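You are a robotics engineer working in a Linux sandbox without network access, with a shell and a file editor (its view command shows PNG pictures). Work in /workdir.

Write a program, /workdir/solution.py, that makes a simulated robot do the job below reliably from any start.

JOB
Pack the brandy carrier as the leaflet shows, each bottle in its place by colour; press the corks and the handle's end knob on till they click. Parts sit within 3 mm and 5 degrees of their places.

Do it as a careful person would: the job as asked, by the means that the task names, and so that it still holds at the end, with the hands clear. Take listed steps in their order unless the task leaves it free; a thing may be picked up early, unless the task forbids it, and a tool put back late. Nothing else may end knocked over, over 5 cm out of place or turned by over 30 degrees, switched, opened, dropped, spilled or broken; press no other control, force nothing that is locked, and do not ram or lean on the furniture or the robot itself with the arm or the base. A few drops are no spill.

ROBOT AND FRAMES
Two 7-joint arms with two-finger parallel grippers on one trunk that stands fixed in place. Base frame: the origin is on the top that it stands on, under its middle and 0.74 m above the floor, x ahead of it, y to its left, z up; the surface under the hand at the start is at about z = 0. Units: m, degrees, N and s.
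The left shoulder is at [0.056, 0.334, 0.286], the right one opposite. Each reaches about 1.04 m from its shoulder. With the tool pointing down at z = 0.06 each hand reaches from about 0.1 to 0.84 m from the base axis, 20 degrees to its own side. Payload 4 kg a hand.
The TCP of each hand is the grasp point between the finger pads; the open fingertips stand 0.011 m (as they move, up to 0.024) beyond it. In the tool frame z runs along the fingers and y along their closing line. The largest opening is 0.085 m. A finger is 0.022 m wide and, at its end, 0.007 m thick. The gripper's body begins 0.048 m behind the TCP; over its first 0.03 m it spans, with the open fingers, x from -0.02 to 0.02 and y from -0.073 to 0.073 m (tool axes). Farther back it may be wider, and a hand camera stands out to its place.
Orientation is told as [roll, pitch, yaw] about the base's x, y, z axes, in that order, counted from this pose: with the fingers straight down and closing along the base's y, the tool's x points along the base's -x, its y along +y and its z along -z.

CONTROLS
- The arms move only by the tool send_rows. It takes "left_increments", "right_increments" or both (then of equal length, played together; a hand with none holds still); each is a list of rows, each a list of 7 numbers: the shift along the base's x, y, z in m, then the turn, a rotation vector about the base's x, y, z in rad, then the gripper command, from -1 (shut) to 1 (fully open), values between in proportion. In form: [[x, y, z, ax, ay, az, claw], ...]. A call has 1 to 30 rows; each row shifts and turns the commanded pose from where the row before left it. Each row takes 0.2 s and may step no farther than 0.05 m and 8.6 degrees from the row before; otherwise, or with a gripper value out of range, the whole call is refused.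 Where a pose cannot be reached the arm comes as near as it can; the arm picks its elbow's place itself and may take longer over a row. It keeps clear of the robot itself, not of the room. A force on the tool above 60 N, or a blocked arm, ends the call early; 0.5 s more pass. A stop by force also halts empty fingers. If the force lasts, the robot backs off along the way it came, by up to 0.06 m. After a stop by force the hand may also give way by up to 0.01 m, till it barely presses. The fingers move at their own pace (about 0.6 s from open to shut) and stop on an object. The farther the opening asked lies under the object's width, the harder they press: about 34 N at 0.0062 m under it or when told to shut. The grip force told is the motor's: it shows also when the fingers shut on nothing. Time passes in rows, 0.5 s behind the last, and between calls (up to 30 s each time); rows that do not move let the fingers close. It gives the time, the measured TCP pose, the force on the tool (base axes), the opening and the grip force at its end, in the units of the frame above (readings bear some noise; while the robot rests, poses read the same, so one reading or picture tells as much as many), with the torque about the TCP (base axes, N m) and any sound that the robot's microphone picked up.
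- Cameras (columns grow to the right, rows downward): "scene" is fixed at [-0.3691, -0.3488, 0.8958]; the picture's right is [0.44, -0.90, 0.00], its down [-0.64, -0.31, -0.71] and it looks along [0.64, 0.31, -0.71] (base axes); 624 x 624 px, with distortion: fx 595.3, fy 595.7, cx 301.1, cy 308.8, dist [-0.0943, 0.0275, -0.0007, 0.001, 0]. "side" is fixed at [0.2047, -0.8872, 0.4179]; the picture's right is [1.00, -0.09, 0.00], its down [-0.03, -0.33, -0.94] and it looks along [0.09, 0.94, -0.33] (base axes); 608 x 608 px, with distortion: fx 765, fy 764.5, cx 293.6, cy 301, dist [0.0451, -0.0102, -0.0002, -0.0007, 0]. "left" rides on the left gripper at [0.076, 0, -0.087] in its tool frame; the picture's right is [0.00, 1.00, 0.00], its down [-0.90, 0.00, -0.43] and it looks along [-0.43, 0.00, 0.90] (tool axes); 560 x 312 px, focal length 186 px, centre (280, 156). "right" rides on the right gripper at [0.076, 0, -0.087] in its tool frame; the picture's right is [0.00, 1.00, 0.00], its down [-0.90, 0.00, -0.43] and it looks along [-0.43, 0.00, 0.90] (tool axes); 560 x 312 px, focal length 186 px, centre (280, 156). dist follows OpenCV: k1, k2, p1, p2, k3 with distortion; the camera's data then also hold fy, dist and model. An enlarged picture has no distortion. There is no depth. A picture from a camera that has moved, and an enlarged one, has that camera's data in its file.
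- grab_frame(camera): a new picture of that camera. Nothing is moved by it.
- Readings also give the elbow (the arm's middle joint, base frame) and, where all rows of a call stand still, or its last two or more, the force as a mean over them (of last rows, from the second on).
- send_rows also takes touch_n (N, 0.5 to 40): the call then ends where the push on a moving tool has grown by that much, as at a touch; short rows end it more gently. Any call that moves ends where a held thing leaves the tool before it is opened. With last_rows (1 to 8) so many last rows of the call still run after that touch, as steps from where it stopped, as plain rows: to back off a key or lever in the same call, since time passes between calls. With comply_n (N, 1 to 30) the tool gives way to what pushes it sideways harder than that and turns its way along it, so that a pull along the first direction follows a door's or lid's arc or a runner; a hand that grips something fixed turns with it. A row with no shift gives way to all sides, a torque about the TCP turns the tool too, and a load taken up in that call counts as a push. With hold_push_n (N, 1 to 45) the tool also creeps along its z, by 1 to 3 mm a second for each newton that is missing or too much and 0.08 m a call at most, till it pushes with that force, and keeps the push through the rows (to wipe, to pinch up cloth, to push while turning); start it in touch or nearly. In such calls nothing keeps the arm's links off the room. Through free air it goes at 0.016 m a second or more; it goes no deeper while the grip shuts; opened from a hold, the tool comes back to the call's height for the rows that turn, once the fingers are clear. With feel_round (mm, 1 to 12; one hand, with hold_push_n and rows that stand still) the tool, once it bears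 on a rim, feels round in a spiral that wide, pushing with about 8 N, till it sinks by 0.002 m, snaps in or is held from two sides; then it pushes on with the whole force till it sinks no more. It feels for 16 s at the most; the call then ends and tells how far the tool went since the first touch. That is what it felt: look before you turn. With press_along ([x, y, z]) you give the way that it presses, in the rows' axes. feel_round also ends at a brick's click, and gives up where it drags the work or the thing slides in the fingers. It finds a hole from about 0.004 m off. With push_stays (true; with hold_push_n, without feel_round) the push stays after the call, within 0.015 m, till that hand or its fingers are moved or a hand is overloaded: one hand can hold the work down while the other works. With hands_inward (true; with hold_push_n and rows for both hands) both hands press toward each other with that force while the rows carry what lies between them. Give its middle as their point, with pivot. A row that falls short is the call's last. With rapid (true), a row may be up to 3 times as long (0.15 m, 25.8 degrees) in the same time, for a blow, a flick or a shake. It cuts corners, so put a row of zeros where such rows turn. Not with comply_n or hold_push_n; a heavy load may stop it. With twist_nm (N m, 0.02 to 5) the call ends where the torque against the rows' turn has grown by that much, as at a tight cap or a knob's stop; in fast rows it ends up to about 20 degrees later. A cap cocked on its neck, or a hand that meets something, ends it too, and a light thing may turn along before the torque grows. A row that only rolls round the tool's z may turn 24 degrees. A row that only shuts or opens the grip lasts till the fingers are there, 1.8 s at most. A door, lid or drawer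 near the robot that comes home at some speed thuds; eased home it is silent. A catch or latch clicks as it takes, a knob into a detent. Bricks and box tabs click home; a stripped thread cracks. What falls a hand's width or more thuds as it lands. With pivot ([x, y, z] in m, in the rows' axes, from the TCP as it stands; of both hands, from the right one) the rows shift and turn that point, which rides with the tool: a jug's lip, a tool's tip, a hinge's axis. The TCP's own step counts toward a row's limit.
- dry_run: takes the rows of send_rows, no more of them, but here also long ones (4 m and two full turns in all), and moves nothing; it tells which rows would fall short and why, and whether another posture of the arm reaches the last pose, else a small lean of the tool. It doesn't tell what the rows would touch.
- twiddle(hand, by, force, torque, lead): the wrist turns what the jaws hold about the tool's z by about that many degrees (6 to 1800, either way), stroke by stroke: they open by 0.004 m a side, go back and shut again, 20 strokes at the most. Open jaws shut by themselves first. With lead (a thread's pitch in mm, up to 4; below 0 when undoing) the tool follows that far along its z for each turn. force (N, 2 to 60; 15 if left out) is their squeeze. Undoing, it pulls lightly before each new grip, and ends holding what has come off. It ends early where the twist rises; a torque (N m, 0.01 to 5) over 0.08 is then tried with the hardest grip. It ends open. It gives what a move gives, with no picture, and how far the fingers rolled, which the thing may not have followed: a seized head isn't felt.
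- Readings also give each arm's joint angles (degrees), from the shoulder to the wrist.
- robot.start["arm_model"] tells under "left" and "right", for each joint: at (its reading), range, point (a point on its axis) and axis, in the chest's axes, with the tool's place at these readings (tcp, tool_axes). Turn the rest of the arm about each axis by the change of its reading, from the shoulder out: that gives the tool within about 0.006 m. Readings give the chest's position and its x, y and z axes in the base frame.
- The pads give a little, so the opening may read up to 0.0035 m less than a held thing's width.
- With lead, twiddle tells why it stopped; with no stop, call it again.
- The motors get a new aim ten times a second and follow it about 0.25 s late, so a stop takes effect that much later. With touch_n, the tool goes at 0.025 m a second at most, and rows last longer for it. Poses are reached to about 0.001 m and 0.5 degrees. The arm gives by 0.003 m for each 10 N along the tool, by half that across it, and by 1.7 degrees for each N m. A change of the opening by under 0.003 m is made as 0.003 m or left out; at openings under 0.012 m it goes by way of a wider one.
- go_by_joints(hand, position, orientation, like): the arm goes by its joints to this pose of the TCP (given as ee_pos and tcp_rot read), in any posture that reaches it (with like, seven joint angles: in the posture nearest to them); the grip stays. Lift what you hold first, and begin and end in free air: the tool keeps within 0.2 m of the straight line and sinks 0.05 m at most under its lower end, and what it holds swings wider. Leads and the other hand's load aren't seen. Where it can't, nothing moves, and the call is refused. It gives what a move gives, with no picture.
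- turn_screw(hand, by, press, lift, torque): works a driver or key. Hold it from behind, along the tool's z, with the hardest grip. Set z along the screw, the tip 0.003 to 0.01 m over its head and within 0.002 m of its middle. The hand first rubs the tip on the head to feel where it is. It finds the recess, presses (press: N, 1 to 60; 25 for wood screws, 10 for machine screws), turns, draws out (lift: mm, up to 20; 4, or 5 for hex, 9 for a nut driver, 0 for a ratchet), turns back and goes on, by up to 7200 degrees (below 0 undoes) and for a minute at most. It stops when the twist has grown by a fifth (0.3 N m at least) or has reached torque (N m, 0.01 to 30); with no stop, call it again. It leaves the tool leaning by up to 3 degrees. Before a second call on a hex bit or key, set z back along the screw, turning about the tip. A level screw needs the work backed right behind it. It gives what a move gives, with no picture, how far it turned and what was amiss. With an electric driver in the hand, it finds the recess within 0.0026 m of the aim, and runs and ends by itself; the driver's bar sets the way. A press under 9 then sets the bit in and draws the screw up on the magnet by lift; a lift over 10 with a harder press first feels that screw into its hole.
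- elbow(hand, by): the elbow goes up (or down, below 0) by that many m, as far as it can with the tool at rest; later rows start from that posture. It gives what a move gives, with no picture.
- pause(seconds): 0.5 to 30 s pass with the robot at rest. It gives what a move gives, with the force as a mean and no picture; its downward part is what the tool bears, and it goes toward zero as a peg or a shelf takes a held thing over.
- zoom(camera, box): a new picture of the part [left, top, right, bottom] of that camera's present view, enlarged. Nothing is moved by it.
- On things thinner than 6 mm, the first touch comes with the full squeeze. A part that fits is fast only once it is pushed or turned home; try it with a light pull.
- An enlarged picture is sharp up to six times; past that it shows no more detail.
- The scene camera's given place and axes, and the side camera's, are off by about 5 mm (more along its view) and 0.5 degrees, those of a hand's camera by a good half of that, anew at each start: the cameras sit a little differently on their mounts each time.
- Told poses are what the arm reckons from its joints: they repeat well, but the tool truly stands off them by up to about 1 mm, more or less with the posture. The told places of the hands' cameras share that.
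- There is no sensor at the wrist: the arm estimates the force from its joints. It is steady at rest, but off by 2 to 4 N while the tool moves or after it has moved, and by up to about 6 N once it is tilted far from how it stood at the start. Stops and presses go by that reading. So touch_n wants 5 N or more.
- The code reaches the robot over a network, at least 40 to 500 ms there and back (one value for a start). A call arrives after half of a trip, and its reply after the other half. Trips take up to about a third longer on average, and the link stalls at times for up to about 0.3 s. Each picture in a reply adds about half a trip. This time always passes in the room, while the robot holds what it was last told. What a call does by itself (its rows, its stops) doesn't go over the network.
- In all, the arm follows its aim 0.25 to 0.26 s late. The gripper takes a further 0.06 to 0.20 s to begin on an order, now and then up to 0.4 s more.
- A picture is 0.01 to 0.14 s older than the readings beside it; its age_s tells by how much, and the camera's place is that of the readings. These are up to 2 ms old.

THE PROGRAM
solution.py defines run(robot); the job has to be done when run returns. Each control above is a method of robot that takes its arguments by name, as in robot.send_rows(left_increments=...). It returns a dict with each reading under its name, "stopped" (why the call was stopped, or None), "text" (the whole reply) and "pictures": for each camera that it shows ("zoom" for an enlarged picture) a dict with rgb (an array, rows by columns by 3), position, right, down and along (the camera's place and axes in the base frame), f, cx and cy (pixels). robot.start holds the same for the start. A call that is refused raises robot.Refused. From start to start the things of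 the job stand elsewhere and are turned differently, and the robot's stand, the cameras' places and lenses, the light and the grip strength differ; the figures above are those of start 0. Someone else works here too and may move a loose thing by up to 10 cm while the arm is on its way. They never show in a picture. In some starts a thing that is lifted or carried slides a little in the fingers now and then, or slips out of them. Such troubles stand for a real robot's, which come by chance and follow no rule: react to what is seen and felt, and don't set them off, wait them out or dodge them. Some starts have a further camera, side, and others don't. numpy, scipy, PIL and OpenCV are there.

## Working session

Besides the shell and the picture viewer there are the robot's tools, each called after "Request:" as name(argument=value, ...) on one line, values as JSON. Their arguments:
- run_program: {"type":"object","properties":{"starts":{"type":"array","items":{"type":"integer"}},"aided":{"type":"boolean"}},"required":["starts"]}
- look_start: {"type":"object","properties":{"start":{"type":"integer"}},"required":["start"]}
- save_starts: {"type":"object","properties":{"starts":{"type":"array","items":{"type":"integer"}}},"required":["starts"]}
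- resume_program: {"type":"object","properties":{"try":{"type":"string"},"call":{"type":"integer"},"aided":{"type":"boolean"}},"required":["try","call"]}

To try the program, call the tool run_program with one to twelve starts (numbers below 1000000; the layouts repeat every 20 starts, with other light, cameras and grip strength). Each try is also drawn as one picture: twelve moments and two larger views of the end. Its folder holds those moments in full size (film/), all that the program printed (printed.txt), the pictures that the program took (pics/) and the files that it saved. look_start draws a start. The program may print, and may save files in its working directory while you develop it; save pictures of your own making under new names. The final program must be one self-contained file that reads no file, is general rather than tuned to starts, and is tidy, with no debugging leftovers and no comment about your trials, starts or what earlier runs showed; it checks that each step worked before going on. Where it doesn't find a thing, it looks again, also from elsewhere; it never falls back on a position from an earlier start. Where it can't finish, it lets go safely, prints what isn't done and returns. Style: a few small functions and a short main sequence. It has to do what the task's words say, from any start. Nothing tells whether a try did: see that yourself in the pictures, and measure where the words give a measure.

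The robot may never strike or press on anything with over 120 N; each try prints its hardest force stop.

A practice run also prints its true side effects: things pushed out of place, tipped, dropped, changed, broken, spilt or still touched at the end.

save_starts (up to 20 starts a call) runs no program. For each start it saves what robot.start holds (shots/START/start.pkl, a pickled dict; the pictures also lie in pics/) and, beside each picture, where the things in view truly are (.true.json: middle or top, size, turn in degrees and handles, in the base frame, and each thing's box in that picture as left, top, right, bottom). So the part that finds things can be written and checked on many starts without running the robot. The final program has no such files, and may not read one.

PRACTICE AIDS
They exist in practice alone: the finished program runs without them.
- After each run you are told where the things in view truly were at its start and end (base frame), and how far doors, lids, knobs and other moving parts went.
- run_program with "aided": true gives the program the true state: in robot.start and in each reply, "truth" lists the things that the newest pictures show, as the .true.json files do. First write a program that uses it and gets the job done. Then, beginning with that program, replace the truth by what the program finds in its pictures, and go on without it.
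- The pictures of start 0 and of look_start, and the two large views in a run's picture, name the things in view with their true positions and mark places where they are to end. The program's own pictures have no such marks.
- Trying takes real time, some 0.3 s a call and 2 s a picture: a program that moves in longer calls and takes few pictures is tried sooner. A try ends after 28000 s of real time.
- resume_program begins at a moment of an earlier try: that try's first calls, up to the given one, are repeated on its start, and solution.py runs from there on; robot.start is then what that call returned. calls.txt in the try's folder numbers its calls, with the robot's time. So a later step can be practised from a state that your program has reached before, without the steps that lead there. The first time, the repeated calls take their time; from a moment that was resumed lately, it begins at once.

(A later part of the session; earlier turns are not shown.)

```bash
cd /workdir && cat src/p1_geometry.py src/p2_models.py
```

```text
"""Packs the brandy carrier: divider cards, bottles, corks, handle rod and end knob.

Lengths are in mm and angles in degrees; a pose is a 4 x 4 matrix. Things are found by their
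colours in views from above, and placed exactly by fitting their outlines to enlarged pictures.
"""
import copy
import functools
import itertools
from collections import namedtuple

import cv2
import numpy as np
from scipy.optimize import least_squares
from scipy.spatial.transform import Rotation


class Trouble(Exception):
    """A step did not go as planned."""


# ---------------------------------------------------------------- poses


def shift(x=0.0, y=0.0, z=0.0):
    pose = np.eye(4)
    pose[:3, 3] = x, y, z
    return pose


def turn(x=0.0, y=0.0, z=0.0):
    """The pose turned by this rotation vector."""
    pose = np.eye(4)
    pose[:3, :3] = cv2.Rodrigues(np.radians([x, y, z]).astype(float))[0]
    return pose


def nudge(six):
    """The pose for a shift and a rotation vector."""
    return shift(*six[:3]) @ turn(*six[3:])


def difference(start, end):
    """The shift and the rotation vector, in base axes, that lead from one pose to the other."""
    rotation = Rotation.from_matrix(end[:3, :3] @ start[:3, :3].T)
    return np.r_[end[:3, 3] - start[:3, 3], rotation.as_rotvec(degrees=True)]


def apply(pose, points):
    return np.asarray(points) @ pose[:3, :3].T + pose[:3, 3]


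def inverse(pose):
    return np.linalg.inv(pose)


def length(vectors):
    return np.linalg.norm(vectors, axis=-1)


def unit(vectors):
    return vectors / (length(vectors)[..., None] + 1e-9)


def cross(a, b):
    return np.array([a[1] * b[2] - a[2] * b[1], a[2] * b[0] - a[0] * b[2], a[0] * b[1] - a[1] * b[0]])


def bearing(vector):
    return np.degrees(np.arctan2(vector[1], vector[0]))


def wrap(angle):
    return (angle + 180) % 360 - 180


def pointing(heading, tilt=0.0):
    """The tool pointing down, its camera toward heading; with tilt the fingers lead that way."""
    return turn(z=heading) @ turn(x=180) @ turn(y=tilt)


# ---------------------------------------------------------------- shapes


def span(x, y, z):
    """A box, as its lowest and highest corner, from its ranges; a single r stands for -r..r."""
    return np.array([(-r, r) if np.isscalar(r) else sorted(r) for r in (x, y, z)], float).T


def grid(*axes):
    return np.array(list(itertools.product(*axes)), float)


def ring(radius, z, count=32):
    angles = np.linspace(0, 2 * np.pi, count + 1)
    return np.c_[radius * np.cos(angles), radius * np.sin(angles), np.full(count + 1, z)]


def rectangle(x, y, z):
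    (x0, y0, _), (x1, y1, _) = span(x, y, 0)
    return np.array([[x0, y0, z], [x1, y0, z], [x1, y1, z], [x0, y1, z], [x0, y0, z]])


def frame(x, y, z):
    """The edges of a box."""
    low, high = (rectangle(x, y, level) for level in z)
    return [low, high, *np.stack([low[:4], high[:4]], axis=1)]


class Shape:
    """A solid of boxes and of a profile [(radius, z), ...] turned about z.
    Its edges (polylines) and its colours ({colour: points}) show a camera where it is."""

    def __init__(self, boxes=(), profile=(), edges=(), colours=None):
        self.boxes, self.edges, self.colours = list(boxes), list(edges), colours
        self.cones = [(low, high) for low, high in zip(profile, profile[1:]) if high[1] > low[1]]
        corners = np.concatenate(self.boxes + [span(r, r, (z, z)) for r, z in profile])
        self.bounds = np.array([corners.min(axis=0), corners.max(axis=0)])
        self.middle, self.corners = self.bounds.mean(axis=0), grid(*self.bounds.T)
        self.size = length(self.bounds[1] - self.bounds[0])

    def distance(self, points):
        """Roughly how far the points lie outside the solid (inside: below 0)."""
        gaps = [np.maximum(low - points, points - high) for low, high in self.boxes]
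        radius, z = length(points[:, :2]), points[:, 2]
        for (r0, z0), (r1, z1) in self.cones:
            gaps.append(np.c_[radius - np.interp(z, (z0, z1), (r0, r1)), np.maximum(z0 - z, z - z1)])
        return np.min([length(np.maximum(gap, 0)) + np.minimum(gap.max(axis=1), 0) for gap in gaps], axis=0)

    def skin(self, spacing):
        """Points all over the surface."""
        points = []
        for low, high in self.boxes:
            block = grid(*(np.linspace(a, b, int((b - a) / spacing) + 2) for a, b in zip(low, high)))
            points.append(block[((block == low) | (block == high)).any(axis=1)])
        for low, high in self.cones:
            for radius, z in np.linspace(low, high, int((high[1] - low[1]) / spacing) + 2):
                points.append(ring(radius, z, int(2 * np.pi * radius / spacing) + 4))
        return np.concatenate(points)

    def outline(self, eye):
        """Points on the edges and on the contours seen from eye, and the lines' directions there."""
        lines = list(self.edges)
        for (r0, z0), (r1, z1) in self.cones:
            cosine = (r0 + (r1 - r0) * (eye[2] - z0) / (z1 - z0)) / length(eye[:2])
            for side in (-1, 1) if abs(cosine) < 1 else ():
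                spin = turn(z=bearing(eye) + side * np.degrees(np.arccos(cosine)))
                lines.append(apply(spin, [[r0, 0, z0], [r1, 0, z1]]))
        spacing = np.clip(self.size / 60, 0.8, 3)
        pieces = [np.linspace(a, b, int(length(b - a) / spacing) + 2)
                  for line in lines for a, b in zip(line, line[1:])]
        starts, ends = np.concatenate([p[:-1] for p in pieces]), np.concatenate([p[1:] for p in pieces])
        return (starts + ends) / 2, unit(ends - starts)


class Thing:
    """A shape that stands somewhere."""

    def __init__(self, shape, pose):
        self.shape, self.pose = shape, pose

    def middle(self):
        return apply(self.pose, self.shape.middle)

    def distance(self, points, most):
        """How far the points lie from the thing, told up to `most`."""
        corners = apply(self.pose, self.shape.corners)
        gaps = np.full(points.shape[:-1], float(most))
        near = np.flatnonzero(gaps.size and cv2.inRange(points.reshape(1, -1, 3), corners.min(axis=0) - most, corners.max(axis=0) + most))
        if len(near):
            gaps.flat[near] = np.minimum(self.shape.distance(apply(inverse(self.pose), points.reshape(-1, 3)[near])), most)
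        return gaps


# ---------------------------------------------------------------- the parts, the room and the hand

FLOOR, RIM, POST_TOP, HOLE = 8, 58, 169, 152    # heights in the carrier; its plum logo faces -y
SIDES = (-1, 1)

CARRIER = Shape(
    boxes=[span(74, 49.4, (0, FLOOR)), span(66, 1.5, (0, RIM))]
    + [span(74, (43.5 * s, 49.4 * s), (0, RIM)) for s in SIDES]
    + [span((66 * s, 74 * s), 49.4, (0, RIM)) for s in SIDES]
    + [span((66 * s, 74 * s), 14, (0, POST_TOP)) for s in SIDES],
    edges=frame(74, 49.4, (0, RIM)) + [rectangle(66, 43.5, RIM), rectangle(66, 1.5, RIM)]
    + [edge for s in SIDES for edge in frame((66 * s, 74 * s), 14, (RIM, POST_TOP))[1:]]
    + [apply(shift(z=HOLE) @ turn(y=90), ring(6.7, x, 20)) for x in (-74, -66, 66, 74)],
    colours={"wood": np.r_[grid((-66, -22, 22, 66), (-43, 0, 43), (8, 52)), grid((-70, 70), (0,), (90, 125, 160))]})
HALF_CARD = np.array([(0, 1.5, 25), (1.8, 1.5, 25), (1.8, 1.5, 5), (5, 1.5, 0), (42, 1.5, 0), (43, 1.5, 4),
                      (43, 1.5, 50), (0, 1.5, 50)])
CARD = Shape(boxes=[span(43, 1.5, (0, 50))],
             edges=[*(HALF_CARD * (s, t, 1) for s in SIDES for t in SIDES),
                    *(grid((43 * s,), np.linspace(-1.2, 1.2, 16), (50,)) for s in SIDES)],
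             colours={"card": grid((-39, -24, -8, 8, 24, 39), (0,), (4, 25, 46)),
                      "not card": np.r_[grid((-50, 50), (0,), (4, 25, 46)), grid((-39, -13, 13, 39), (0,), (-7, 57))]})
BOTTLE = Shape(profile=[(20, 0), (20.2, 22), (20.2, 70), (20, 77), (18.5, 82), (10.7, 96.5), (10.6, 118)],
               edges=[ring(20.2, 22), ring(20.2, 70), ring(18.5, 82), ring(10.7, 112), ring(10.6, 118)],
               colours={"label": np.r_[ring(16, 30, 8), ring(16, 60, 8), ring(12, 85, 8), [[0, 0, 100]]]})
CORK = Shape(profile=[(4.5, 0), (6.8, 4), (7, 14.5), (11.85, 14.5), (11.85, 25)],
             edges=[ring(4.5, 0, 16), ring(11.85, 14.5), ring(11.85, 25)],
             colours={"brown": np.r_[ring(9, 16, 5), ring(8, 23, 4)], "cork": np.r_[ring(8, 18, 6), ring(0, 7, 2)]})
KNOB = Shape(profile=[(10.85, 0), (10.85, 19), (8, 22)], edges=[ring(10.85, 0), ring(6.9, 0), ring(10.85, 19), ring(8, 22)],
             colours={"brown": np.r_[ring(6, 5, 6), ring(6, 16, 6)]})
ROD = Shape(profile=[(8, 0), (11, 3), (11, 20), (6, 20), (6, 179), (4.4, 181)],
            edges=[ring(8, 0), ring(11, 3), ring(11, 20), ring(6, 179, 72), ring(4.4, 181, 16)],
            colours={"brown": ring(5, 10, 4), "wood": grid((0,), (0,), range(30, 180, 12))})

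# The fixed rail that offers rod and knob, the stand of the cards and the plate beside them.
RACK_TOP = 18
RACK = Shape(
    boxes=[span(x, y, (-30, top)) for x, y, top in (
        (19, (-85, 185), 8), (19, (-58, -48), 24), (19, (60, 70), 24), (19, (155, 173), 17),
        *(((-133, -30), between, RACK_TOP) for between in ((55, 75), (75, 125), (125, 145))),
        ((-257, -171), (42, 178), RACK_TOP))],
    colours={"dark": np.r_[grid((-14, 14), range(-70, 180, 30), (8,)), grid((-120, -45), (100,), (18,)),
                           grid((-250, -214, -178), (48, 85, 135, 172), (18,))],
             "wood": np.r_[grid((0,), range(-60, 90, 20), (26,)), grid((-110, -81, -52), (75, 125), (45,))]})
LEAFLET_LEAN = turn(y=30)
LEAFLET = Shape(boxes=[span((-6, 10), 215, (-5, 302)), span((0, 110), 180, (0, 200))],
                colours={"ink": np.r_[grid((0,), (-175, -150, -120, -92), (18, 44, 70)), grid((0,), (-18, 2, 20), (30, 55)),
                                      grid((0,), (140, 2, -134), (116, 205))],
                         "paper": np.r_[grid((0,), (-200, -70, -45, 50, 90), (25, 60)), grid((0,), (-180, -70, 70), (125,)),
                                        grid((0,), (-134, 0), (98, 170))]})

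SHOULDER = np.array([60, 330, 286])
ROOM = [Thing(Shape(boxes=[span(2000, 2000, (-100, 0))]), shift()),
        Thing(Shape(boxes=[span((-145, 75), 34, (70, 120))], profile=[(52, 0), (52, 100), (24, 100), (24, 900)]), shift()),
        *(Thing(Shape(profile=[(50, 0), (50, 200), (75, 200), (75, 340)]), shift(60, 330 * s)) for s in SIDES)]

# The hand camera's nominal place in the tool frame, and edges of the open hand in its view.
CAMERA = shift(76.2, 0.1, -86.7) @ turn(y=-25.48) @ turn(z=90)
HAND_EDGES = np.array([
    [[-10.8, 42.5, -24.5], [-10.7, 42.5, 3.5]], [[-5, 42.5, 11.2], [5, 42.5, 11.2]],
    [[10.5, 45, 8.5], [10.5, 49.3, 8.5]], [[11, 44.5, -26], [11, 48.3, -26]],
    [[11.15, 49, -22], [11.15, 49, -2]], [[7.1, 55.85, -21], [7.15, 55.8, -11]],
    [[9.6, 8.2, -47.65], [9.6, 14.4, -47.65]], [[10, 6.65, -48.2], [10, 0.85, -49.8]],
    [[10.5, 15.3, -49.25], [10.5, 15.35, -51.5]]])
OPEN_HAND = Shape(boxes=[span(1, 1, 1)], edges=[*HAND_EDGES, *HAND_EDGES * [1, -1, 1]])
WRIST = Shape(boxes=[span(20, 38, (-80, -48)), span((66, 100), 16, (-118, -84)), span((30, 80), 8, (-135, -105)),
                     span((0, 82), 47, (-185, -140)), span((-62, -30), 25, (-138, -88))],
              profile=[(48, -340), (48, -140), (42, -135), (40, -75)])


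def fingertip(opening):
    """How far the fingertips stand beyond the TCP."""
    return min(np.sqrt(57.2 ** 2 - (opening / 2 - 4.9) ** 2) - 32, 24.5)


def fingers(opening):
    """The two fingers with their links, in the tool frame."""
    half, tip = opening / 2, fingertip(opening)
    knuckle = [np.interp(opening, (0, 42.5, 85), values) for values in ((55.2, 60.8, 62.1), (-63.5, -73.8, -87.3))]
    sections = [(x, half + y0, half + y1, tip + z0, tip + z1) for x, y0, y1, z0, z1 in
                ((11, 0, 7, -38, 0), (7.5, 0, 13.5, -38, -17), (20, 1, 14, -60, -39), (14, 7, 26, -58, -42))]
    sections += [(14, y - 5.5, y + 5.5, z - 5.5, z + 5.5) for y, z in np.linspace((half + 25.7, tip - 51), knuckle, 7)]
    sections += [(14, 14, knuckle[0] - 6, -90, knuckle[1])]
    return Shape(boxes=[span(x, (s * y0, s * y1), (z0, z1)) for x, y0, y1, z0, z1 in sections for s in SIDES])


@functools.lru_cache
def hand_points(opening):
    """Points all over the hand, with the room that each wants round it."""
    near, far = fingers(opening).skin(6), WRIST.skin(16)
    points = np.r_[near, far]
    return points, np.interp(-points[:, 2], (40, 50, 110, 200), (0, 2, 2, 8))


# ---------------------------------------------------------------- how each kind of part is handled

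HALF_TURNS = [shift(), turn(z=180)]
ANY_TURN = [turn(z=angle) for angle in range(0, 360, 15)]
ALONG_Y = turn(z=90) @ turn(y=90)       # as rod and knob lie on the rail

Hold = namedtuple("Hold", "drawback width pose")


def hold(drawback, width, place, tilt=0, depth=0, aside=0):
    """A way to hold a part: the tool leans by tilt, and its fingertips reach `depth` past this place on the part."""
    return Hold(drawback, width, place @ pointing(0, tilt) @ shift(aside, 0, depth - fingertip(width)))


def tilted(*tilts):
    return [turn(y=tilt) for tilt in tilts]


def settled(shape, pose, within=5):
    """The pose, let down on the table if it is within this distance of it."""
    lowest = apply(pose, shape.skin(6))[:, 2].min()
    return shift(z=-lowest) @ pose if lowest < within else pose


def resting(shape, rest, spacing=20):
    """The poses, one for each heading, in which the shape stands over the origin when it is turned by `rest`."""
    pose = settled(shape, rest @ shift(*-shape.middle))
    alike = shape.cones and abs(rest[2, 2]) > 0.999
    return [turn(z=heading) @ pose for heading in np.arange(0, 360, 360 if alike else spacing)]


def lying_anyhow(shape):
    """Poses over the origin that sample all the ways in which the shape may lean."""
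    spacing = min(1300 // shape.size, 22.5)
    return [pose for tilt in np.arange(0, 181, spacing) for spin in np.arange(0, 1 if shape.cones else 180, spacing)
            for pose in resting(shape, turn(y=tilt) @ turn(z=spin), spacing / max(np.sin(np.radians(tilt)), 0.1))]


# holds:  how the fingers may take it, and slack: how much wider they like to come for it;
# spins:  turns that leave it the same, and rests: those in which it rests on the table;
# above:  its pose, counted from its seat, from where it comes down;
# legs:   the runs of such poses that lead it home, each of them aimed anew;
# beyond: how far past its seat it is pushed to feel it, and short: how far before its seat it may stop;
# clicks: whether it is then pressed on; hands: those that may put it in.
Kind = namedtuple("Kind", "shape holds slack spins rests above legs beyond short clicks hands",
                  defaults=((), 6, 4, False, ("left", "right")))

CORNER_FIRST = [shift(x, 0, z) @ turn(y=tilt)
                for x, z, tilt in ((-2, 58, 3), (-2, 50, 3), (2, 49.5, 3), (2.5, 44, 3), (2, 38, 0), (2, 0, 0))]
KINDS = {
    "carrier": Kind(CARRIER, [hold(0, 8, shift(70 * s, 0, 142) @ turn(z=90 * t)) for s in SIDES for t in SIDES],
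                    24, [shift()], (), shift(z=30)),
    "card": Kind(CARD, [*(hold(abs(tilt - 15) / 15, 3, shift(x, 0, 40), tilt, 8)
                          for x, tilt in ((-20, 15), (-19, 20), (-18, 25), (20, -15), (18, -25))),
                        *(hold(4, 3, shift(-19 * s, 0, z), tilt * s, 4) for z, tilt in ((45, 45), (5, 135)) for s in SIDES),
                        *(hold(4, 50, shift(-22 * s, 0, 25) @ turn(x=90 * t), tilt * s, depth)
                          for tilt, depth in ((0, 4), (45, -5.5)) for s in SIDES for t in SIDES)],
                 24, HALF_TURNS, [turn(x=90), *tilted(0, 90)], shift(z=176), [CORNER_FIRST]),
    "bottle": Kind(BOTTLE, [*(hold(((tilt - 5) / 25) ** 2, 21.2, shift(z=108), tilt, 10 - abs(tilt) / 8)
                              for tilt in range(-40, 41, 10)),
                            *(hold(3, 40.4, shift(z=58), tilt * s, 10) for tilt in (45, 90) for s in SIDES)],
                   24, ANY_TURN, tilted(0, 90), shift(z=176), [[shift(z=58), shift()]]),
    "cork": Kind(CORK, [*(hold(((tilt - 8) / 25) ** 2, 24, shift(z=20), tilt, 7 - abs(tilt) / 11)
                          for tilt in (-45, *range(-40, 41, 10), 45)),
                        *(hold(2, 24, shift(z=20), tilt * s, 5) for tilt in (65, 90) for s in SIDES),
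                        *(hold(2, 24, shift(z=20), 135 * s, 0.5, -6 * s) for s in SIDES)],
                 24, ANY_TURN, tilted(0, 64.3, 90, 180), shift(z=71), [[shift(z=20), shift()]], short=7, clicks=True),
    "rod": Kind(ROD, [*(hold(abs(tilt + 120) / 20 + (7 - depth) / 2, 22, shift(z=8.5 - depth / 2), tilt, depth)
                        for depth in (7, 4) for tilt in (-120, -115, -110)),
                      *(hold(4, 12, shift(z=z), 90 * s, 4) for z in (50, 85, 120) for s in SIDES)],
                24, HALF_TURNS, tilted(91.8), shift(43, 0, -171),
                [[shift(z=-z) for z in leg] for leg in ((171, 153), (153, 120, 90, 60, 31), (31, 13), (13, 0))],
                beyond=0, hands=("right",)),
    "knob": Kind(KNOB, [hold(abs(tilt - 90) / 15, 22, shift(z=13.5), tilt * s, max(4.5 - abs(tilt - 90) / 8, 2))
                        for tilt in (90, 82, 75, 45, 135) for s in SIDES],
                 12, ANY_TURN, tilted(90, 0, 180), shift(43, 0, 22), [[shift(z=22), shift()]],
                 beyond=2, clicks=True, hands=("left",))}


class Part(Thing):
    """A part of the job, with its seat on the part that takes it. Its pose is None while it is not known."""

    def __init__(self, name, base=None, seat=None):
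        self.name, self.kind, self.base, self.seat = name, KINDS[name.split()[-1]], base, seat
        super().__init__(self.kind.shape, None)
        self.colours = {name.split()[0] if colour == "label" else colour: points
                        for colour, points in self.shape.colours.items()}
        self.rests = [pose for rest in self.kind.rests for pose in resting(self.shape, rest)]
        self.packed = self.clicked = False
        self.rough = False      # whether its pose is only known from afar
        self.home = None        # where it was last taken from
        self.handler = None     # the arm that put it in, and that tool's pose counted from its seat

    def goal(self):
        return self.base.pose @ self.seat

    def way_in(self):
        """The direction in which it goes home."""
        return self.goal()[:3, 2] * -np.sign(self.kind.legs[0][0][2, 3])

    def done(self):
        return self.packed and self.clicked >= self.kind.clicks


def leaflet_steps(carrier):
    """The parts in the leaflet's order: cards, back row, front row, corks, rod, knob."""
    cells = zip(("red", "black", "blue", "purple", "yellow", "green"), grid((22.5, -22.5), (-45, 0, 45)))
    bottles = [Part(f"{colour} bottle", carrier, shift(x, y, FLOOR)) for colour, (y, x) in cells]
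    return [*(Part(f"{side} card", carrier, shift(22.5 * s, 0, FLOOR) @ turn(z=90))
              for side, s in zip(("left", "right"), SIDES)),
            *bottles,
            *(Part(f"{bottle.name}'s cork", bottle, shift(z=105.5)) for bottle in bottles),
            Part("handle rod", carrier, shift(94.5, 0, HOLE) @ turn(y=-90)),
            Part("end knob", carrier, shift(-74, 0, HOLE) @ turn(y=-90))]
```

```bash
cd /workdir && cat src/p3_vision.py src/p4_survey.py src/p5_arm.py
```

```text
# ---------------------------------------------------------------- fitting outlines to pictures


class View:
    """A picture with the pose of its camera and the hand that may hide part of it."""

    def __init__(self, picture, pose, hand=()):
        self.rgb, self.pose, self.hand = picture["rgb"], pose, list(hand)
        self.focal, self.centre = picture["f"], np.array([picture["cx"], picture["cy"]]) - 0.5
        self.size = np.array(self.rgb.shape[1::-1])
        self.lab = cv2.cvtColor(self.rgb.astype(np.float32) / 255, cv2.COLOR_RGB2Lab)

    def pixels(self, points):
        local = apply(inverse(self.pose), points)
        return self.centre + self.focal * local[..., :2] / np.maximum(local[..., 2:], 1)

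    def shows(self, points, things):
        """Which points lie in the picture, with none of the things in front of them."""
        pixels = self.pixels(points)
        shown = ((pixels > 2) & (pixels < self.size - 3)).all(axis=1)
        toward = self.pose[:3, 3] - points
        steps = np.minimum(np.arange(1.5, length(toward).max(), 2), np.maximum(length(toward)[:, None] - 45, 1.5))
        rays = points[:, None] + unit(toward)[:, None] * steps[..., None]
        for thing in things:
            shown[shown] = (thing.distance(rays[shown], 0) > -0.2).all(axis=1)
        return shown


def sample(image, pixels):
    return cv2.remap(image, pixels.astype(np.float32), None, cv2.INTER_LINEAR)


class Trace:
    """The visible outline of a thing in one view, and the picture's edges near it."""

    def __init__(self, view, thing, others):
        points, directions = thing.shape.outline(apply(inverse(thing.pose), view.pose[:3, 3]))
        shown = view.shows(apply(thing.pose, points), [thing, *others, *view.hand])
        self.view, self.points, self.directions = view, points[shown], directions[shown]
        depth = length(apply(thing.pose, self.points) - view.pose[:3, 3])
        self.scale = np.median(depth) / view.focal if shown.any() else 1    # mm a pixel

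    def project(self, pose):
        return self.view.pixels(apply(pose, self.points))

    def normals(self, pose):
        along = self.view.pixels(apply(pose, self.points + 0.1 * self.directions)) - self.project(pose)
        return unit(along[:, ::-1] * [1, -1])

    def match(self, pose_for, amounts, changes, blur):
        """How well the outline lies on edges after each of these small changes of the amounts."""
        pixels, normals = self.project(pose_for(amounts)), self.normals(pose_for(amounts)).astype(np.float32)
        slopes = np.array([self.project(pose_for(amounts + step)) - pixels for step in 0.1 * np.eye(6)]) / 0.1
        sigma = max(blur / self.scale, 1)
        image = cv2.GaussianBlur(self.view.lab, (0, 0), sigma)
        down, right = (2.5 * sigma * part for part in np.gradient(image, axis=(0, 1)))
        tensor = np.dstack([(right * right).sum(2), 2 * (right * down).sum(2), (down * down).sum(2)])
        found = sample(tensor, pixels + np.tensordot(changes, slopes, 1))
        across = np.einsum("kni,ni->kn", found, normals[:, [0, 0, 1]] * normals[:, [0, 1, 1]])
        contrast = np.sqrt(np.maximum(across, 0))
        return (contrast / (contrast + 20)).sum(axis=1)

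    def latch(self, pose, window):
        """Notes the sharpest edge within `window` of each point."""
        pixels, self.across = self.project(pose), self.normals(pose)
        reach = int(window / self.scale) + 2
        steps = np.arange(-reach - 1, reach + 2)
        strips = sample(cv2.GaussianBlur(self.view.lab, (0, 0), 0.9),
                        pixels[:, None] + self.across[:, None] * steps[:, None])
        contrast = length(strips[:, 2:] - strips[:, :-2])
        before, peak, after = contrast[:, :-2], contrast[:, 1:-1], contrast[:, 2:]
        rating = peak * ((peak >= before) & (peak > after)) * (1 - 0.6 * (steps[2:-2] / reach) ** 2)
        best = np.arange(len(pixels)), rating.argmax(axis=1)
        fraction = (before - after)[best] / np.minimum(2 * (before + after - 2 * peak)[best], -1e-6)
        self.edges = pixels + self.across * (steps[2:-2][best[1]] + np.clip(fraction, -0.5, 0.5))[:, None]
        self.found = rating[best] > 2.5

    def misses(self, pose):
        """How far the points are from their edges, in mm."""
        return (((self.project(pose) - self.edges) * self.across).sum(axis=1) * self.scale)[self.found]


def fit(thing, views, play, pivot=None, others=(), tolerance=0.2):
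    """The pose that lays the thing's outline on the views' edges, and the share of it that then does.
    It may have shifted along and turned about the pivot's axes (or its own) by the six amounts of play."""
    pivot = thing.pose if pivot is None else pivot
    local = inverse(pivot) @ thing.pose

    def pose_for(amounts):
        return pivot @ nudge(amounts * play) @ local

    def trace(amounts):
        traces = [Trace(view, Thing(thing.shape, pose_for(amounts)), others) for view in views]
        return [trace for trace in traces if len(trace.points) > 8]

    random, amounts = np.random.default_rng(0), np.zeros(6)
    traces = trace(amounts)
    for share in (1, 0.4, 0.15) if traces else ():
        tries = share * random.uniform(-1, 1, (2500, 6)) * random.uniform(0.4, 1, (2500, 1)) * np.sign(play)
        score = sum(trace.match(pose_for, amounts, tries, share * max(play[:3]) / 5) for trace in traces)
        amounts = amounts + tries[np.argmax(score * (1 - 0.02 * length(amounts + tries) ** 2))]
    traces = trace(amounts)
    if not traces:
        return thing.pose, 0
    count = sum(len(trace.points) for trace in traces)

    def residuals(values):
        misses = np.concatenate([trace.misses(pose_for(values)) for trace in traces]) / tolerance
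        return np.r_[misses / (1 + misses ** 2) ** 0.35 * np.sqrt(80 / count), 2 * values]

    for window in (1.2, 0.8, 0.5):
        for trace in traces:
            trace.latch(pose_for(amounts), window)
        amounts = least_squares(residuals, amounts, max_nfev=8).x
    hits = sum((np.abs(t.misses(pose_for(amounts))) < 0.2 + 0.5 * t.scale).sum() for t in traces)
    return pose_for(amounts), hits / count


# ---------------------------------------------------------------- finding things by colour

TABLE = span((-80, 780), (-540, 740), 0)    # where things are sought,
CELL, BORDER = 4, 65                        # on a raster of such cells, with so many more all round
LEVELS = 0, FLOOR, RACK_TOP, RIM            # heights of all that a part may fall on


def colour_masks(rgb):
    """Which pixels have which colour, with the table taken as white."""
    rgb = rgb.astype(np.float32)
    bright, spread = rgb.max(axis=2), np.ptp(rgb, axis=2)
    pale = (spread < 0.2 * bright) & (bright >= np.median(bright))
    white = np.median(rgb[pale], axis=0) if pale.any() else np.float32(190)
    hue, saturation, value = cv2.split(cv2.cvtColor(rgb / white, cv2.COLOR_RGB2HSV))

    def hues(low, high, least_saturation=0.33, least_value=0.1):
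        return ((hue - low) % 360 < high - low) & (saturation > least_saturation) & (value > least_value)

    grey, card, ink = (saturation < 0.35) | (np.abs(hue - 225) < 40), hues(24, 38), hues(-40, 90, 0.25, 0.05)
    return {"red": hues(-20, 12), "brown": hues(14, 29.5), "wood": hues(28.5, 42), "yellow": hues(43, 60, 0.55, 0.4),
            "green": hues(90, 150), "blue": hues(200, 230, 0.55, 0.35), "purple": hues(250, 300),
            "dark": grey & (value < 0.58), "black": value < 0.25, "cork": hues(14, 40),
            "card": card, "not card": ~card, "ink": ink, "paper": ~ink}


class Survey:
    """Views of the table from several sides, in which things are sought by colour outside what is known."""

    def __init__(self, views, known, area=TABLE):
        self.views, self.masks, self.layers = views, [colour_masks(view.rgb) for view in views], {}
        self.corner, self.cells = area[0, :2], (np.ptp(area, axis=0)[:2] // CELL).astype(int)
        self.open = [np.ones(view.rgb.shape[:2], np.float32) for view in views]
        for view, pixels in zip(views, self.open):
            for thing in view.hand + known:
                self.paint_out(thing, view, pixels)

    @staticmethod
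    def paint_out(thing, view, pixels):
        shape = thing.shape
        for piece in [Shape(boxes=[box]) for box in shape.boxes] + [Shape(profile=cone) for cone in shape.cones]:
            points = apply(thing.pose, piece.skin(15))
            points = points[apply(inverse(view.pose), points)[:, 2] > 20]
            if len(points):
                hull = cv2.convexHull(view.pixels(points).round().astype(np.int32))
                cv2.fillConvexPoly(pixels, hull, 0)
                cv2.polylines(pixels, [hull], True, 0, 2)

    def layer(self, colour, z):
        """For each cell at this height, about the share of the views that see the colour there."""
        (x, y), sums = self.corner - CELL * BORDER, 0
        plane = np.array([[CELL, 0, x], [0, CELL, y], [0, 0, z], [0, 0, 1]])
        for view, masks, pixels in zip(self.views, self.masks, self.open):
            lens = np.array([[view.focal, 0, view.centre[0]], [0, view.focal, view.centre[1]], [0, 0, 1]])
            sums += cv2.warpPerspective(np.dstack([masks[colour] * pixels, pixels]), lens @ inverse(view.pose)[:3] @ plane,
                                        self.cells + 2 * BORDER, flags=cv2.INTER_LINEAR | cv2.WARP_INVERSE_MAP)
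        return sums[..., 0] / (sums[..., 1] + 1)

    def rank(self, colours, poses):
        """Each of the poses shifted over the area to where the coloured points fit best, and how well; the best first."""
        finds = []
        for pose in poses:
            total = []
            for colour, points in colours.items():
                for x, y, z in np.round(apply(pose, points) / CELL).astype(int).tolist():
                    if (colour, z) not in self.layers:
                        self.layers[colour, z] = self.layer(colour, z * CELL)
                    total.append(self.layers[colour, z][BORDER + y:, BORDER + x:][:self.cells[1], :self.cells[0]])
            _, score, _, cell = cv2.minMaxLoc(cv2.GaussianBlur(sum(total) / len(total), (0, 0), 0.7))
            finds.append((shift(*self.corner + CELL * np.array(cell)) @ pose, score))
        return sorted(finds, key=lambda found: -found[1])

    def find(self, name, shape, poses, least):
        pose, score = self.rank(shape.colours, poses)[0]
        if score < least:
            raise Trouble(f"the {name} is not to be seen")
        return pose


# ---------------------------------------------------------------- the arms

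UPPER_ARM, FOREARM, HAND = 420.8, 314.3, 309.7


def off_shoulder(tool):
    """The tool's pose, moved aside as far as the nearer shoulder needs at that height."""
    away = tool[:2, 3] - SHOULDER[:2] * (1, np.sign(tool[1, 3]))
    return shift(*unit(away) * max(np.interp(tool[2, 3], (130, 230), (70, 145)) - length(away), 0)) @ tool


def raised(tool, *heights):
    return [off_shoulder(shift(z=height) @ tool) for height in heights]


class Arm:
    """One arm with its gripper and its hand camera."""

    def __init__(self, robot, side):
        self.robot, self.side, self.sign = robot, side, 1 if side == "left" else -1
        self.shoulder = SHOULDER * [1, self.sign, 1]
        self.rest = shift(260, 490 * self.sign, 380) @ pointing(40 * self.sign, 10)
        self.camera = CAMERA            # where the camera truly sits on the tool
        self.bias = np.zeros(3)         # the camera's reckoning of the TCP less the arm's
        self.lift = 0                   # what its reckoning of heights lacks
        self.claw, self.heard = 1, ""
        self.part = self.hold = None    # the part in the fingers and how it was taken
        self.grasp = None               # its pose in the tool frame
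        self.mishaps = []               # poses at which something went wrong
        self.note(robot.start)

    def note(self, reply):
        self.reply, self.opening = reply, 1000 * self.read("grip_width", reply)
        self.pose = shift(*1000 * self.read("ee_pos", reply) + self.bias)
        self.pose[:3, :3] = Rotation.from_euler("xyz", self.read("tcp_rot", reply), degrees=True).as_matrix()
        self.pose = self.pose @ turn(y=180)
        self.load()

    def read(self, name, reply=None):
        return np.array((reply or self.reply)[f"{self.side}_{name}"])

    def hand(self):
        return [Thing(fingers(self.opening), self.pose), Thing(WRIST, self.pose)]

    def load(self):
        """The part in the fingers, placed where the hand now is."""
        if self.part is None:
            return []
        self.part.pose = self.pose @ self.grasp
        return [self.part]

    def posture(self, pose):
        """The elbow's place and the wrist's three angles, with the elbow straight above; None out of reach."""
        wrist = apply(pose, [0, 0, -HAND])
        ray = wrist - self.shoulder
        reach = length(ray)
        past_mast = abs(cross(self.shoulder, wrist)[2]) / length(ray[:2]) if self.sign * wrist[1] < 0 else np.inf
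        if not 270 < reach < 715 or past_mast < 80:
            return None
        rise = np.arcsin(ray[2] / reach) + np.arccos((UPPER_ARM ** 2 + reach ** 2 - FOREARM ** 2) / (2 * UPPER_ARM * reach))
        facing = turn(z=bearing(ray))
        elbow = self.shoulder + apply(facing, [UPPER_ARM * np.cos(rise), 0, UPPER_ARM * np.sin(rise)])
        forearm, side, x, z = unit(wrist - elbow), facing[:3, 1], pose[:3, 0], pose[:3, 2]
        hinge = unit(cross(forearm, z))
        angles = np.degrees([np.arctan2(cross(side, hinge) @ forearm, side @ hinge), np.arccos(forearm @ z),
                             np.arctan2(x @ hinge, x @ cross(z, hinge))])
        return (elbow, angles) if abs(angles[0]) < 90 and 15 < angles[1] < 111 and abs(angles[2]) < 160 else None

    def strain(self, pose):
        """How awkward the pose is for the arm; infinite out of reach, or unless the fingers close about level and from above."""
        posture = self.posture(pose) if abs(pose[2, 1]) < 0.3 and pose[2, 2] < -0.66 else None
        if posture is None:
            return np.inf
        reach = length(apply(pose, [0, 0, -HAND]) - self.shoulder)
        across = min(self.sign * pose[1, 3], 0)
        return (np.sum(((posture[1] - [0, 65, 0]) / [65, 48, 130]) ** 4) + ((reach - 492) / 195) ** 8
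                + (across / 200) ** 2 + (pose[2, 1] / 0.07) ** 2
                + sum(4 * np.exp(-length(difference(pose, bad) / np.repeat([100, 25], 3)) ** 2) for bad in self.mishaps))

    def polar(self, pose):
        """The wrist's bearing and range from the shoulder, the TCP's height, and the tool's heading and tilt."""
        ray = apply(pose, [0, 0, -HAND]) - self.shoulder
        heading, tilt = bearing(pose[:2, 1]) + 90, bearing([-pose[2, 2], pose[2, 0]])
        return np.array([bearing(ray), length(ray[:2]), pose[2, 3], wrap(heading - bearing(ray)), tilt])

    def arc(self, start, end, height, detour=None):
        """Level poses at this height that swing round the shoulder from above start to above end;
        with a detour, at that range."""
        corners = np.linspace(self.polar(start), self.polar(end), 4)
        if detour:
            corners[1:3, 0], corners[1:3, 1] = corners[::3, 0], detour
        steps = [np.linspace(a, b, int(np.max(np.abs(b - a) / [3, 25, np.inf, 7, 6])) + 2)[1:]
                 for a, b in zip(corners, corners[1:])]
        poses = [shift(*self.shoulder) @ turn(z=angle) @ shift(reach) @ pointing(heading, tilt) @ shift(z=HAND)
                 for angle, reach, _, heading, tilt in np.concatenate([corners[:1], *steps])]
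        return [off_shoulder(shift(z=height - pose[2, 3]) @ pose) for pose in poses]

    def follow(self, poses, step=35, against=None, **options):
        """Moves through the poses in straight rows of `step` at most, and the arm `against` the opposite way.
        Tells why it stopped early, if it did."""
        changes = []
        for start, end in zip([self.pose, *poses], poses):
            change = difference(start, end)
            count = int(max(length(change[:3]) / step, length(change[3:]) / 8)) + 1
            changes += [np.r_[change[:3] / 1000, np.radians(change[3:])] / count] * count
        movers = [(self, 1)] + [(against, -1)] * bool(against)
        for first in range(0, len(changes), 30):
            reply = self.robot.send_rows(**options, **{
                f"{arm.side}_increments": [[*sign * change, arm.claw] for change in changes[first:first + 30]]
                for arm, sign in movers})
            for arm, _ in movers:
                arm.note(reply)
            self.heard += reply["text"].partition("heard:")[2]
            if reply["stopped"] or "out of reach" in reply["text"]:
                return reply["stopped"] or "out of reach"
        return None

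    def move(self, poses, **options):
        reason = self.follow(poses, **options)
        if reason:
            raise Trouble(f"the {self.side} hand stopped on its way: {reason}")

    def grip(self, opening):
        self.claw = min(opening / 42.5 - 1, 1)
        self.follow([self.pose])

    def grips(self):
        """Whether the fingers stand as wide as the part that they should hold."""
        return self.part is not None and max(self.hold.width - 3.5, 1.2) < self.opening < self.hold.width + 1.5

    def raise_elbow(self):
        """Brings the elbow back up if it has wandered to the side."""
        posture = self.posture(self.pose)
        if posture is None or length(posture[0] - 1000 * self.read("elbow")) > 90:
            self.note(self.robot.elbow(hand=self.side, by=0.2))

    def unwind(self):
        """Rises and goes to the rest pose by the joints, so that the elbow stands straight above again."""
        self.follow(raised(self.pose, self.rest[2, 3] - self.pose[2, 3]))
        angles = Rotation.from_matrix((self.rest @ turn(y=180))[:3, :3]).as_euler("xyz", degrees=True)
        self.note(self.robot.go_by_joints(hand=self.side, position=list(self.rest[:3, 3] / 1000),
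                                          orientation=list(angles), like=[-40, -15, 0, 110, 0, 75, 0]))

    def view(self, box=None):
        """A new picture from the hand camera, or of a part of its view, enlarged."""
        if box is None:
            picture = self.robot.grab_frame(camera=self.side)["pictures"][self.side]
        else:
            picture = self.robot.zoom(camera=self.side, box=[int(edge) for edge in box])["pictures"]["zoom"]
        told = shift(*1000 * np.array(picture["position"]) + [0, 0, self.lift])
        told[:3, :3] = Rotation.from_matrix(np.c_[picture["right"], picture["down"], picture["along"]]).as_matrix()
        self.pose = told @ inverse(CAMERA)
        self.bias = self.pose[:3, 3] - 1000 * self.read("ee_pos")
        self.load()
        return View(picture, self.pose @ self.camera, self.hand())

    def look_at(self, thing):
        """A picture enlarged to the thing."""
        local = apply(inverse(self.pose @ self.camera) @ thing.pose, thing.shape.skin(20))
        pixels = np.clip(186.2 * local[:, :2] / np.maximum(local[:, 2:], 1), [-280, -156], [280, 156])
        low, high, full = pixels.min(axis=0) - 14, pixels.max(axis=0) + 14, np.array([280, 156])
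        half = full * np.clip(np.max((high - low) / 2 / full), 1 / 6, 1)
        middle = full + np.clip((low + high) / 2, half - full, full - half)
        return self.view(np.r_[middle - half, middle + half])

    def calibrate(self, views):
        """Finds where the camera sits on the tool, from pictures of the open fingers."""
        views = [View(dict(rgb=v.rgb, f=v.focal, cx=v.centre[0] + 0.5, cy=v.centre[1] + 0.5), shift()) for v in views]
        tool = inverse(CAMERA)
        for play in (10, 3):
            tool, share = fit(Thing(OPEN_HAND, tool), views, [play] * 3 + [1.2] * 3, tolerance=0.04)
        self.camera = inverse(tool)
        return share
```

```bash
cd /workdir && cat src/p6_scene.py
```

```text
# ---------------------------------------------------------------- what stands where

LOGO = grid(range(-14, 15, 4), (-49.6,), range(16, 41, 4))
YAWS = [turn(z=angle) for angle in range(0, 180, 4)]


class Scene:
    """What is known to stand where."""

    def __init__(self):
        self.rack, self.leaflet, self.carrier = Thing(RACK, None), Thing(LEAFLET, None), Part("carrier")
        self.parts = leaflet_steps(self.carrier)
        self.rod, self.knob = self.parts[-2:]

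    def things(self, *but):
        things = *ROOM, self.rack, self.leaflet, self.carrier, *self.parts
        return [thing for thing in things if thing.pose is not None and thing not in but]

    def place(self, part, pose):
        """Notes the part's pose, and with it that of all that is packed on it."""
        part.pose, part.rough = pose, False
        for other in self.parts:
            if other.packed and other.base is part:
                self.place(other, other.goal())

    def refit(self, part, views, *plays, pivot=None, least=0.4):
        """Corrects the part's pose from these views, if they show it there. A later, wider play must fit clearly better."""
        fits = [fit(part, views, play, pivot, self.things(part, ROOM[0])) for play in plays]
        pose, share = fits[np.argmax([share - 0.1 * index for index, (_, share) in enumerate(fits)])]
        if share >= least:
            self.place(part, pose)
        return share >= least

    def gap(self, part, pose):
        """How far the part would float above all else in this pose; below 0, how deep it would be sunk in something."""
        skin = apply(pose, part.shape.skin(6))
        return min(thing.distance(skin, 12).min() for thing in self.things(part))

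    def survey(self, part, views, area=TABLE):
        """The views without the known things that the part could be taken for."""
        return Survey(views, self.things(part, ROOM[0], self.carrier if part.shape is BOTTLE else self.rack), area)

    def likely(self, part, survey, poses):
        """These poses where the part's colours fit best and something bears it, and how well they fit; the best first."""
        ranking = survey.rank(part.colours, [shift(z=level) @ pose for pose in poses for level in LEVELS])
        yield from itertools.islice(((pose, score) for pose, score in ranking if -12 < self.gap(part, pose) < 5), 40)

    def find_loose(self, part, views):
        """Roughly finds a loose part, its usual way up unless another fits clearly better."""
        survey = self.survey(part, views)
        usual = survey.rank(part.colours, resting(part.shape, part.kind.rests[0]))[0]
        other = next(self.likely(part, survey, part.rests), usual)
        pose, score = other if other[1] > (1.1 + (25 / part.shape.size) ** 2) * usual[1] else usual
        part.pose, part.rough = pose if score > 0.2 else None, True

    def recognise(self, part, views):
        """Tells from close views how the part lies near its noted place; forgets that place if it is not there."""
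        reach, others = part.shape.size / 2 + 25, self.things(part, ROOM[0])
        survey = self.survey(part, views, part.middle() + span(reach, reach, 0))

        def rate(guess, play):
            pose, share = fit(Thing(part.shape, guess), views, play, shift(*apply(guess, part.shape.middle)), others)
            shown = np.mean([view.shows(apply(pose, part.shape.skin(6)), others + view.hand) for view in views])
            return share * min(shown / 0.6, 1) * (abs(self.gap(part, pose)) < 7), pose

        found, least = None, 0.5
        for guesses, play in ((self.likely(part, survey, part.rests), (10, 10, 1, 0, 0, 12)),
                              ([(part.pose, 1)], (8, 8, 6, 4, 4, 4)),
                              (self.likely(part, survey, lying_anyhow(part.shape)), (8, 8, 8, 12, 12, 12))):
            share, pose = max((rate(guess, play) for guess, _ in guesses), key=lambda rated: rated[0], default=(0, None))
            if share > least:
                found, least = pose, share + 0.04
            if least > 0.86:
                break
        part.pose, part.rough = None if found is None else settled(part.shape, found), False

    def prefer_twin(self, part):
        """Lets a fallen part change roles with one just like it that still stands, and may be in its way."""
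        for twin in self.parts:
            if (twin.kind is part.kind and twin.colours.keys() == part.colours.keys() and not twin.packed
                    and twin.pose is not None and part.pose[2, 2] < 0.99 < twin.pose[2, 2]):
                part.pose, part.rough, twin.pose, twin.rough = twin.pose, twin.rough, part.pose, part.rough

    def find_fixtures(self, views):
        """Finds the rack with the parts that it offers, the carrier and the leaflet in views from above."""
        rack = Survey(views, ROOM[1:]).find("rack", RACK, [shift()], 0.4)
        self.rack.pose = rack @ shift(y=-3)
        offered = shift(-81, 72, 4), shift(-81, 122, 4), shift(0, -93.5, 26) @ ALONG_Y, shift(0, 152, 23.5) @ ALONG_Y
        for part, place in zip([*self.parts[:2], self.rod, self.knob], offered):
            part.pose = rack @ place
        self.carrier.pose = Survey(views, self.things(ROOM[0], self.carrier)).find("carrier", CARRIER, YAWS, 0.35)
        leans = [turn(z=angle) @ LEAFLET_LEAN for angle in range(-60, 91, 4)]
        self.leaflet.pose = Survey(views, self.things(ROOM[0])).find("leaflet", LEAFLET, leans, 0.5)

    def take_stock(self, views):
        """Finds the carrier, and the parts that are lost or have not been seen closely, in views from above."""
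        if self.leaflet.pose is None:
            self.find_fixtures(views)
        for part in self.parts:
            if part.rough:
                part.pose = None
        packed = [part for part in self.parts if part.packed]
        pose = Survey(views, self.things(ROOM[0], self.carrier, *packed)).find("carrier", CARRIER, YAWS, 0.35)
        self.place(self.carrier, pose if pose[:3, 0] @ self.carrier.pose[:3, 0] > 0 else pose @ turn(z=180))
        self.refit(self.carrier, views, (8, 8, 0, 0, 0, 8), least=0.2)
        for part in sorted(self.parts, key=lambda part: (part.shape is not BOTTLE, -part.shape.size)):
            if part.pose is None:
                self.find_loose(part, views)

    def face_logo(self, view):
        """Turns the carrier's frame so that -y is the side with the logo, if the view tells which that is."""
        masks = colour_masks(view.rgb)
        for near, far in itertools.permutations(HALF_TURNS):
            points = apply(self.carrier.pose @ near, LOGO)
            if view.shows(points, self.things() + view.hand).mean() > 0.8:
                purple, wood = (sample(masks[colour].astype(np.float32), view.pixels(points)[None]).mean()
                                for colour in ("purple", "wood"))
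                if purple > 0.2 or wood > 0.85:
                    self.carrier.pose = self.carrier.pose @ (near if purple > 0.2 else far)
                    return True
        return False


# ---------------------------------------------------------------- planning grips and ways

RELEASE_BY = 10     # how much wider than a part the fingers stand to leave it

Move = namedtuple("Move", "cost arm hold spin goal", defaults=[None] * 4)


def room(cloud, poses, things, most):
    """How much room the cloud of points has from each of the things at these poses, told up to `most`."""
    points = np.concatenate([apply(pose, cloud[0]) for pose in poses])
    margins = np.tile(cloud[1], len(poses))
    return np.array([min((thing.distance(points, most + margins.max()) - margins).min(), most) for thing in things])


def easiest(arm, choices, opening, things):
    """Of lists of poses, each left upward from its last, the one with the least strain, crowding and hindered sight;
    as its cost and its index."""
    best, cloud = (np.inf, None), hand_points(round(opening))
    for strain, index in sorted((max(map(arm.strain, poses)), index) for index, poses in enumerate(choices)):
        if strain >= best[0]:
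            break
        *_, last = poses = choices[index]
        gaps = room(cloud, poses + raised(last, 15, 35, 65, 110), things, 12)
        sight = np.linspace(apply(last, CAMERA[:3, 3]), apply(last, [12, 0, 0]), 30)
        cost = (strain + 3 * np.sum((1 - gaps / 12) ** 2) + 6 * np.sum(np.maximum(1 - gaps / 4, 0))
                + 3 * any(thing.distance(sight, 3).min() < 3 for thing in things))
        if gaps.min() > 0.5 and cost < best[0]:
            best = cost, index
    return best


def route(arm, start, end, things, part=None, hold=None):
    """Poses that lead the hand and its load up, across and down, at the lowest height that clears the things."""
    points, margins = hand_points(round(arm.opening if part is None else hold.width))
    if part is not None:
        points = np.r_[points, apply(inverse(hold.pose), part.shape.skin(10))]
    cloud = points, np.r_[margins, np.zeros(len(points) - len(margins))]
    least = max(min(start[2, 3], end[2, 3]), 210 if part is None else min(end[2, 3], 310))
    for height, detour in *itertools.product(np.arange(least, 460, 20), (None, 300, 420, 540)), (380, 190):
        poses = arm.arc(start, end, height, detour)
        if all(map(arm.posture, poses)) and room(cloud, poses, things, 15).min() >= 14:
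            return [poses[0], *poses, poses[-1], end]
    return None


def least_costs(starts, ends):
    """From each of the starts to each of the ends, the cost of the best hold that suits both."""
    return np.array([[min((picks[key][0] + puts[key][0] for key in picks if key in puts), default=np.inf)
                      for puts in ends] for picks in starts])


class Planner:
    """Chooses the arm, the hold and the place for the next move of a part."""

    def __init__(self, scene, arms, part):
        self.arms, self.part, self.things = arms, part, scene.things(part)

    def reaches(self, places, arms, slack):
        """For each arm and hold that can have the part at these places: the cost, the part's spin, and the places."""
        kind, found = self.part.kind, {}
        for number, hold in enumerate(kind.holds):
            choices = [[off_shoulder(place @ spin @ hold.pose) for place in places] for spin in kind.spins]
            for arm in arms:
                cost, index = easiest(arm, choices, hold.width + slack, self.things)
                if index is not None:
                    found[arm, number] = cost + hold.drawback / 2, kind.spins[index], places
        return found

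    def standing(self, pose):
        return self.reaches([shift(z=height) @ pose for height in (180, 45, 0)], self.arms, self.part.kind.slack)

    def seated(self, goal):
        kind = self.part.kind
        places = [goal @ place for place in (kind.above, *itertools.chain(*kind.legs), shift())]
        return self.reaches(places, [arm for arm in self.arms if arm.side in kind.hands], RELEASE_BY)

    def link(self, picks, puts):
        """The cheapest move that joins one of the picks to one of the puts."""
        for key in sorted((key for key in picks if key in puts), key=lambda key: picks[key][0] + puts[key][0]):
            arm, hold = key[0], self.part.kind.holds[key[1]]
            (cost, turned, starts), (more, spin, ends) = picks[key], puts[key]
            pick, put = starts[-1] @ turned @ hold.pose, ends[0] @ spin @ hold.pose
            if route(arm, arm.rest, pick, self.things) and route(arm, pick, put, self.things, self.part, hold):
                return Move(cost + more, arm, hold._replace(pose=turned @ hold.pose), spin @ inverse(turned), ends[-1])
        return Move(np.inf)

    def free_places(self):
        """Poses in which the part could rest for a while, on free spots in easy reach."""
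        spots = grid(range(200, 661, 20), range(-400, 441, 20), (10,))
        gaps = np.min([thing.distance(spots, 130) for thing in self.things[1:]], axis=0)
        costs = 6 * (1 - gaps / 130) ** 2 + length((spots - (400, 0, 10)) / 250) ** 2
        for _ in range(8):
            x, y, _ = spot = spots[costs.argmin()]
            costs[length(spots - spot) < 120] = np.inf
            for rest in self.part.kind.rests:
                if rest[2, 2] == 1 or abs(rest[2, 2]) < 0.1:
                    yield from (shift(x, y, 3) @ pose for pose in resting(self.part.shape, rest, 45))

    def move_to(self, goal):
        """The move to the goal; or the first of several by way of free places, where no one hold suits both ends.
        None if the part cannot be got from where it is."""
        picks, puts = self.standing(self.part.pose), self.seated(goal)
        if not puts:
            raise Trouble(f"there is no room at the {self.part.name}'s place")
        best = self.link(picks, puts)
        if picks and best.cost >= 6 + sum(min(end[0] for end in ends.values()) for ends in (picks, puts)):
            stops = [self.standing(place) for place in self.free_places()]
            onward, between = least_costs(stops, [puts])[:, 0], least_costs(stops, stops)
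            for _ in range(2):
                onward = np.minimum(onward, (between + onward).min(axis=1) + 12)
            for index in np.argsort(least_costs([picks], stops)[0] + onward)[:6]:
                first = self.link(picks, stops[index])
                if first.cost + onward[index] < best.cost:
                    best = first._replace(cost=first.cost + onward[index])
        return best if best.cost < np.inf else None

    def way_out(self):
        """The shift that takes a low part from where no hold suits it into the open, without running into anything."""
        part, skin = self.part, apply(self.part.pose, self.part.shape.skin(8))
        rest = shift(*part.middle()[:2]) @ min(part.rests, key=lambda rest: length(difference(rest, part.pose)[3:]))

        def gaps(points, steps):
            return room((points, np.zeros(len(points))), [shift(*step) for step in steps], self.things[1:], 40)

        least = np.minimum(gaps(skin, [(0, 0, 0)]), 0) - 2
        steps = [step for reach in (40, 80, 130) for step in ring(reach, 0, 24)[1:]
                 if (gaps(skin, np.linspace(step / 12, step, 12)) > least).all()]
        if not steps or skin[:, 2].max() > 95:
            raise Trouble(f"there is no room round the {part.name}")
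        steps.sort(key=lambda step: length(step) / 8 - gaps(skin * (1, 1, 0), [step]).min())
        return next((step for step in steps if self.standing(shift(*step) @ rest)), steps[0])


def working_spot(scene, arms):
    """A free place for the carrier, its logo toward the robot, that leaves the hands most room for what follows."""
    packed = [part for part in scene.parts if part.packed]
    things, skin = scene.things(scene.carrier, ROOM[0], *packed), CARRIER.skin(15)

    def crowding(pose):
        gaps = np.array([thing.distance(apply(pose, skin), 110).min() for thing in things])
        return (2 * np.sum((1 - gaps / 110) ** 3) + 4 * np.sum(np.maximum(1 - gaps / 40, 0)) + 1000 * (gaps.min() < 12)
                + length((pose[:2, 3] - (380, 70)) / (150, 300)) ** 2)

    def effort(pose):
        trial, total = copy.deepcopy(scene), 0
        trial.carrier.pose = pose
        for part, real in zip(trial.parts, scene.parts):
            if not (real.pose is None or real.packed or real.shape in (BOTTLE, CORK)):
                planner = Planner(trial, arms, part)
                total += min(planner.link(planner.standing(part.pose), planner.seated(part.goal())).cost, 25)
            part.pose = part.goal()
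        return total

    spots = sorted((shift(x, y) @ turn(z=-90) for x, y in grid(range(280, 541, 20), range(-140, 321, 20))), key=crowding)
    return min(spots[:24:2], key=lambda pose: crowding(pose) + effort(pose) / 2)
```

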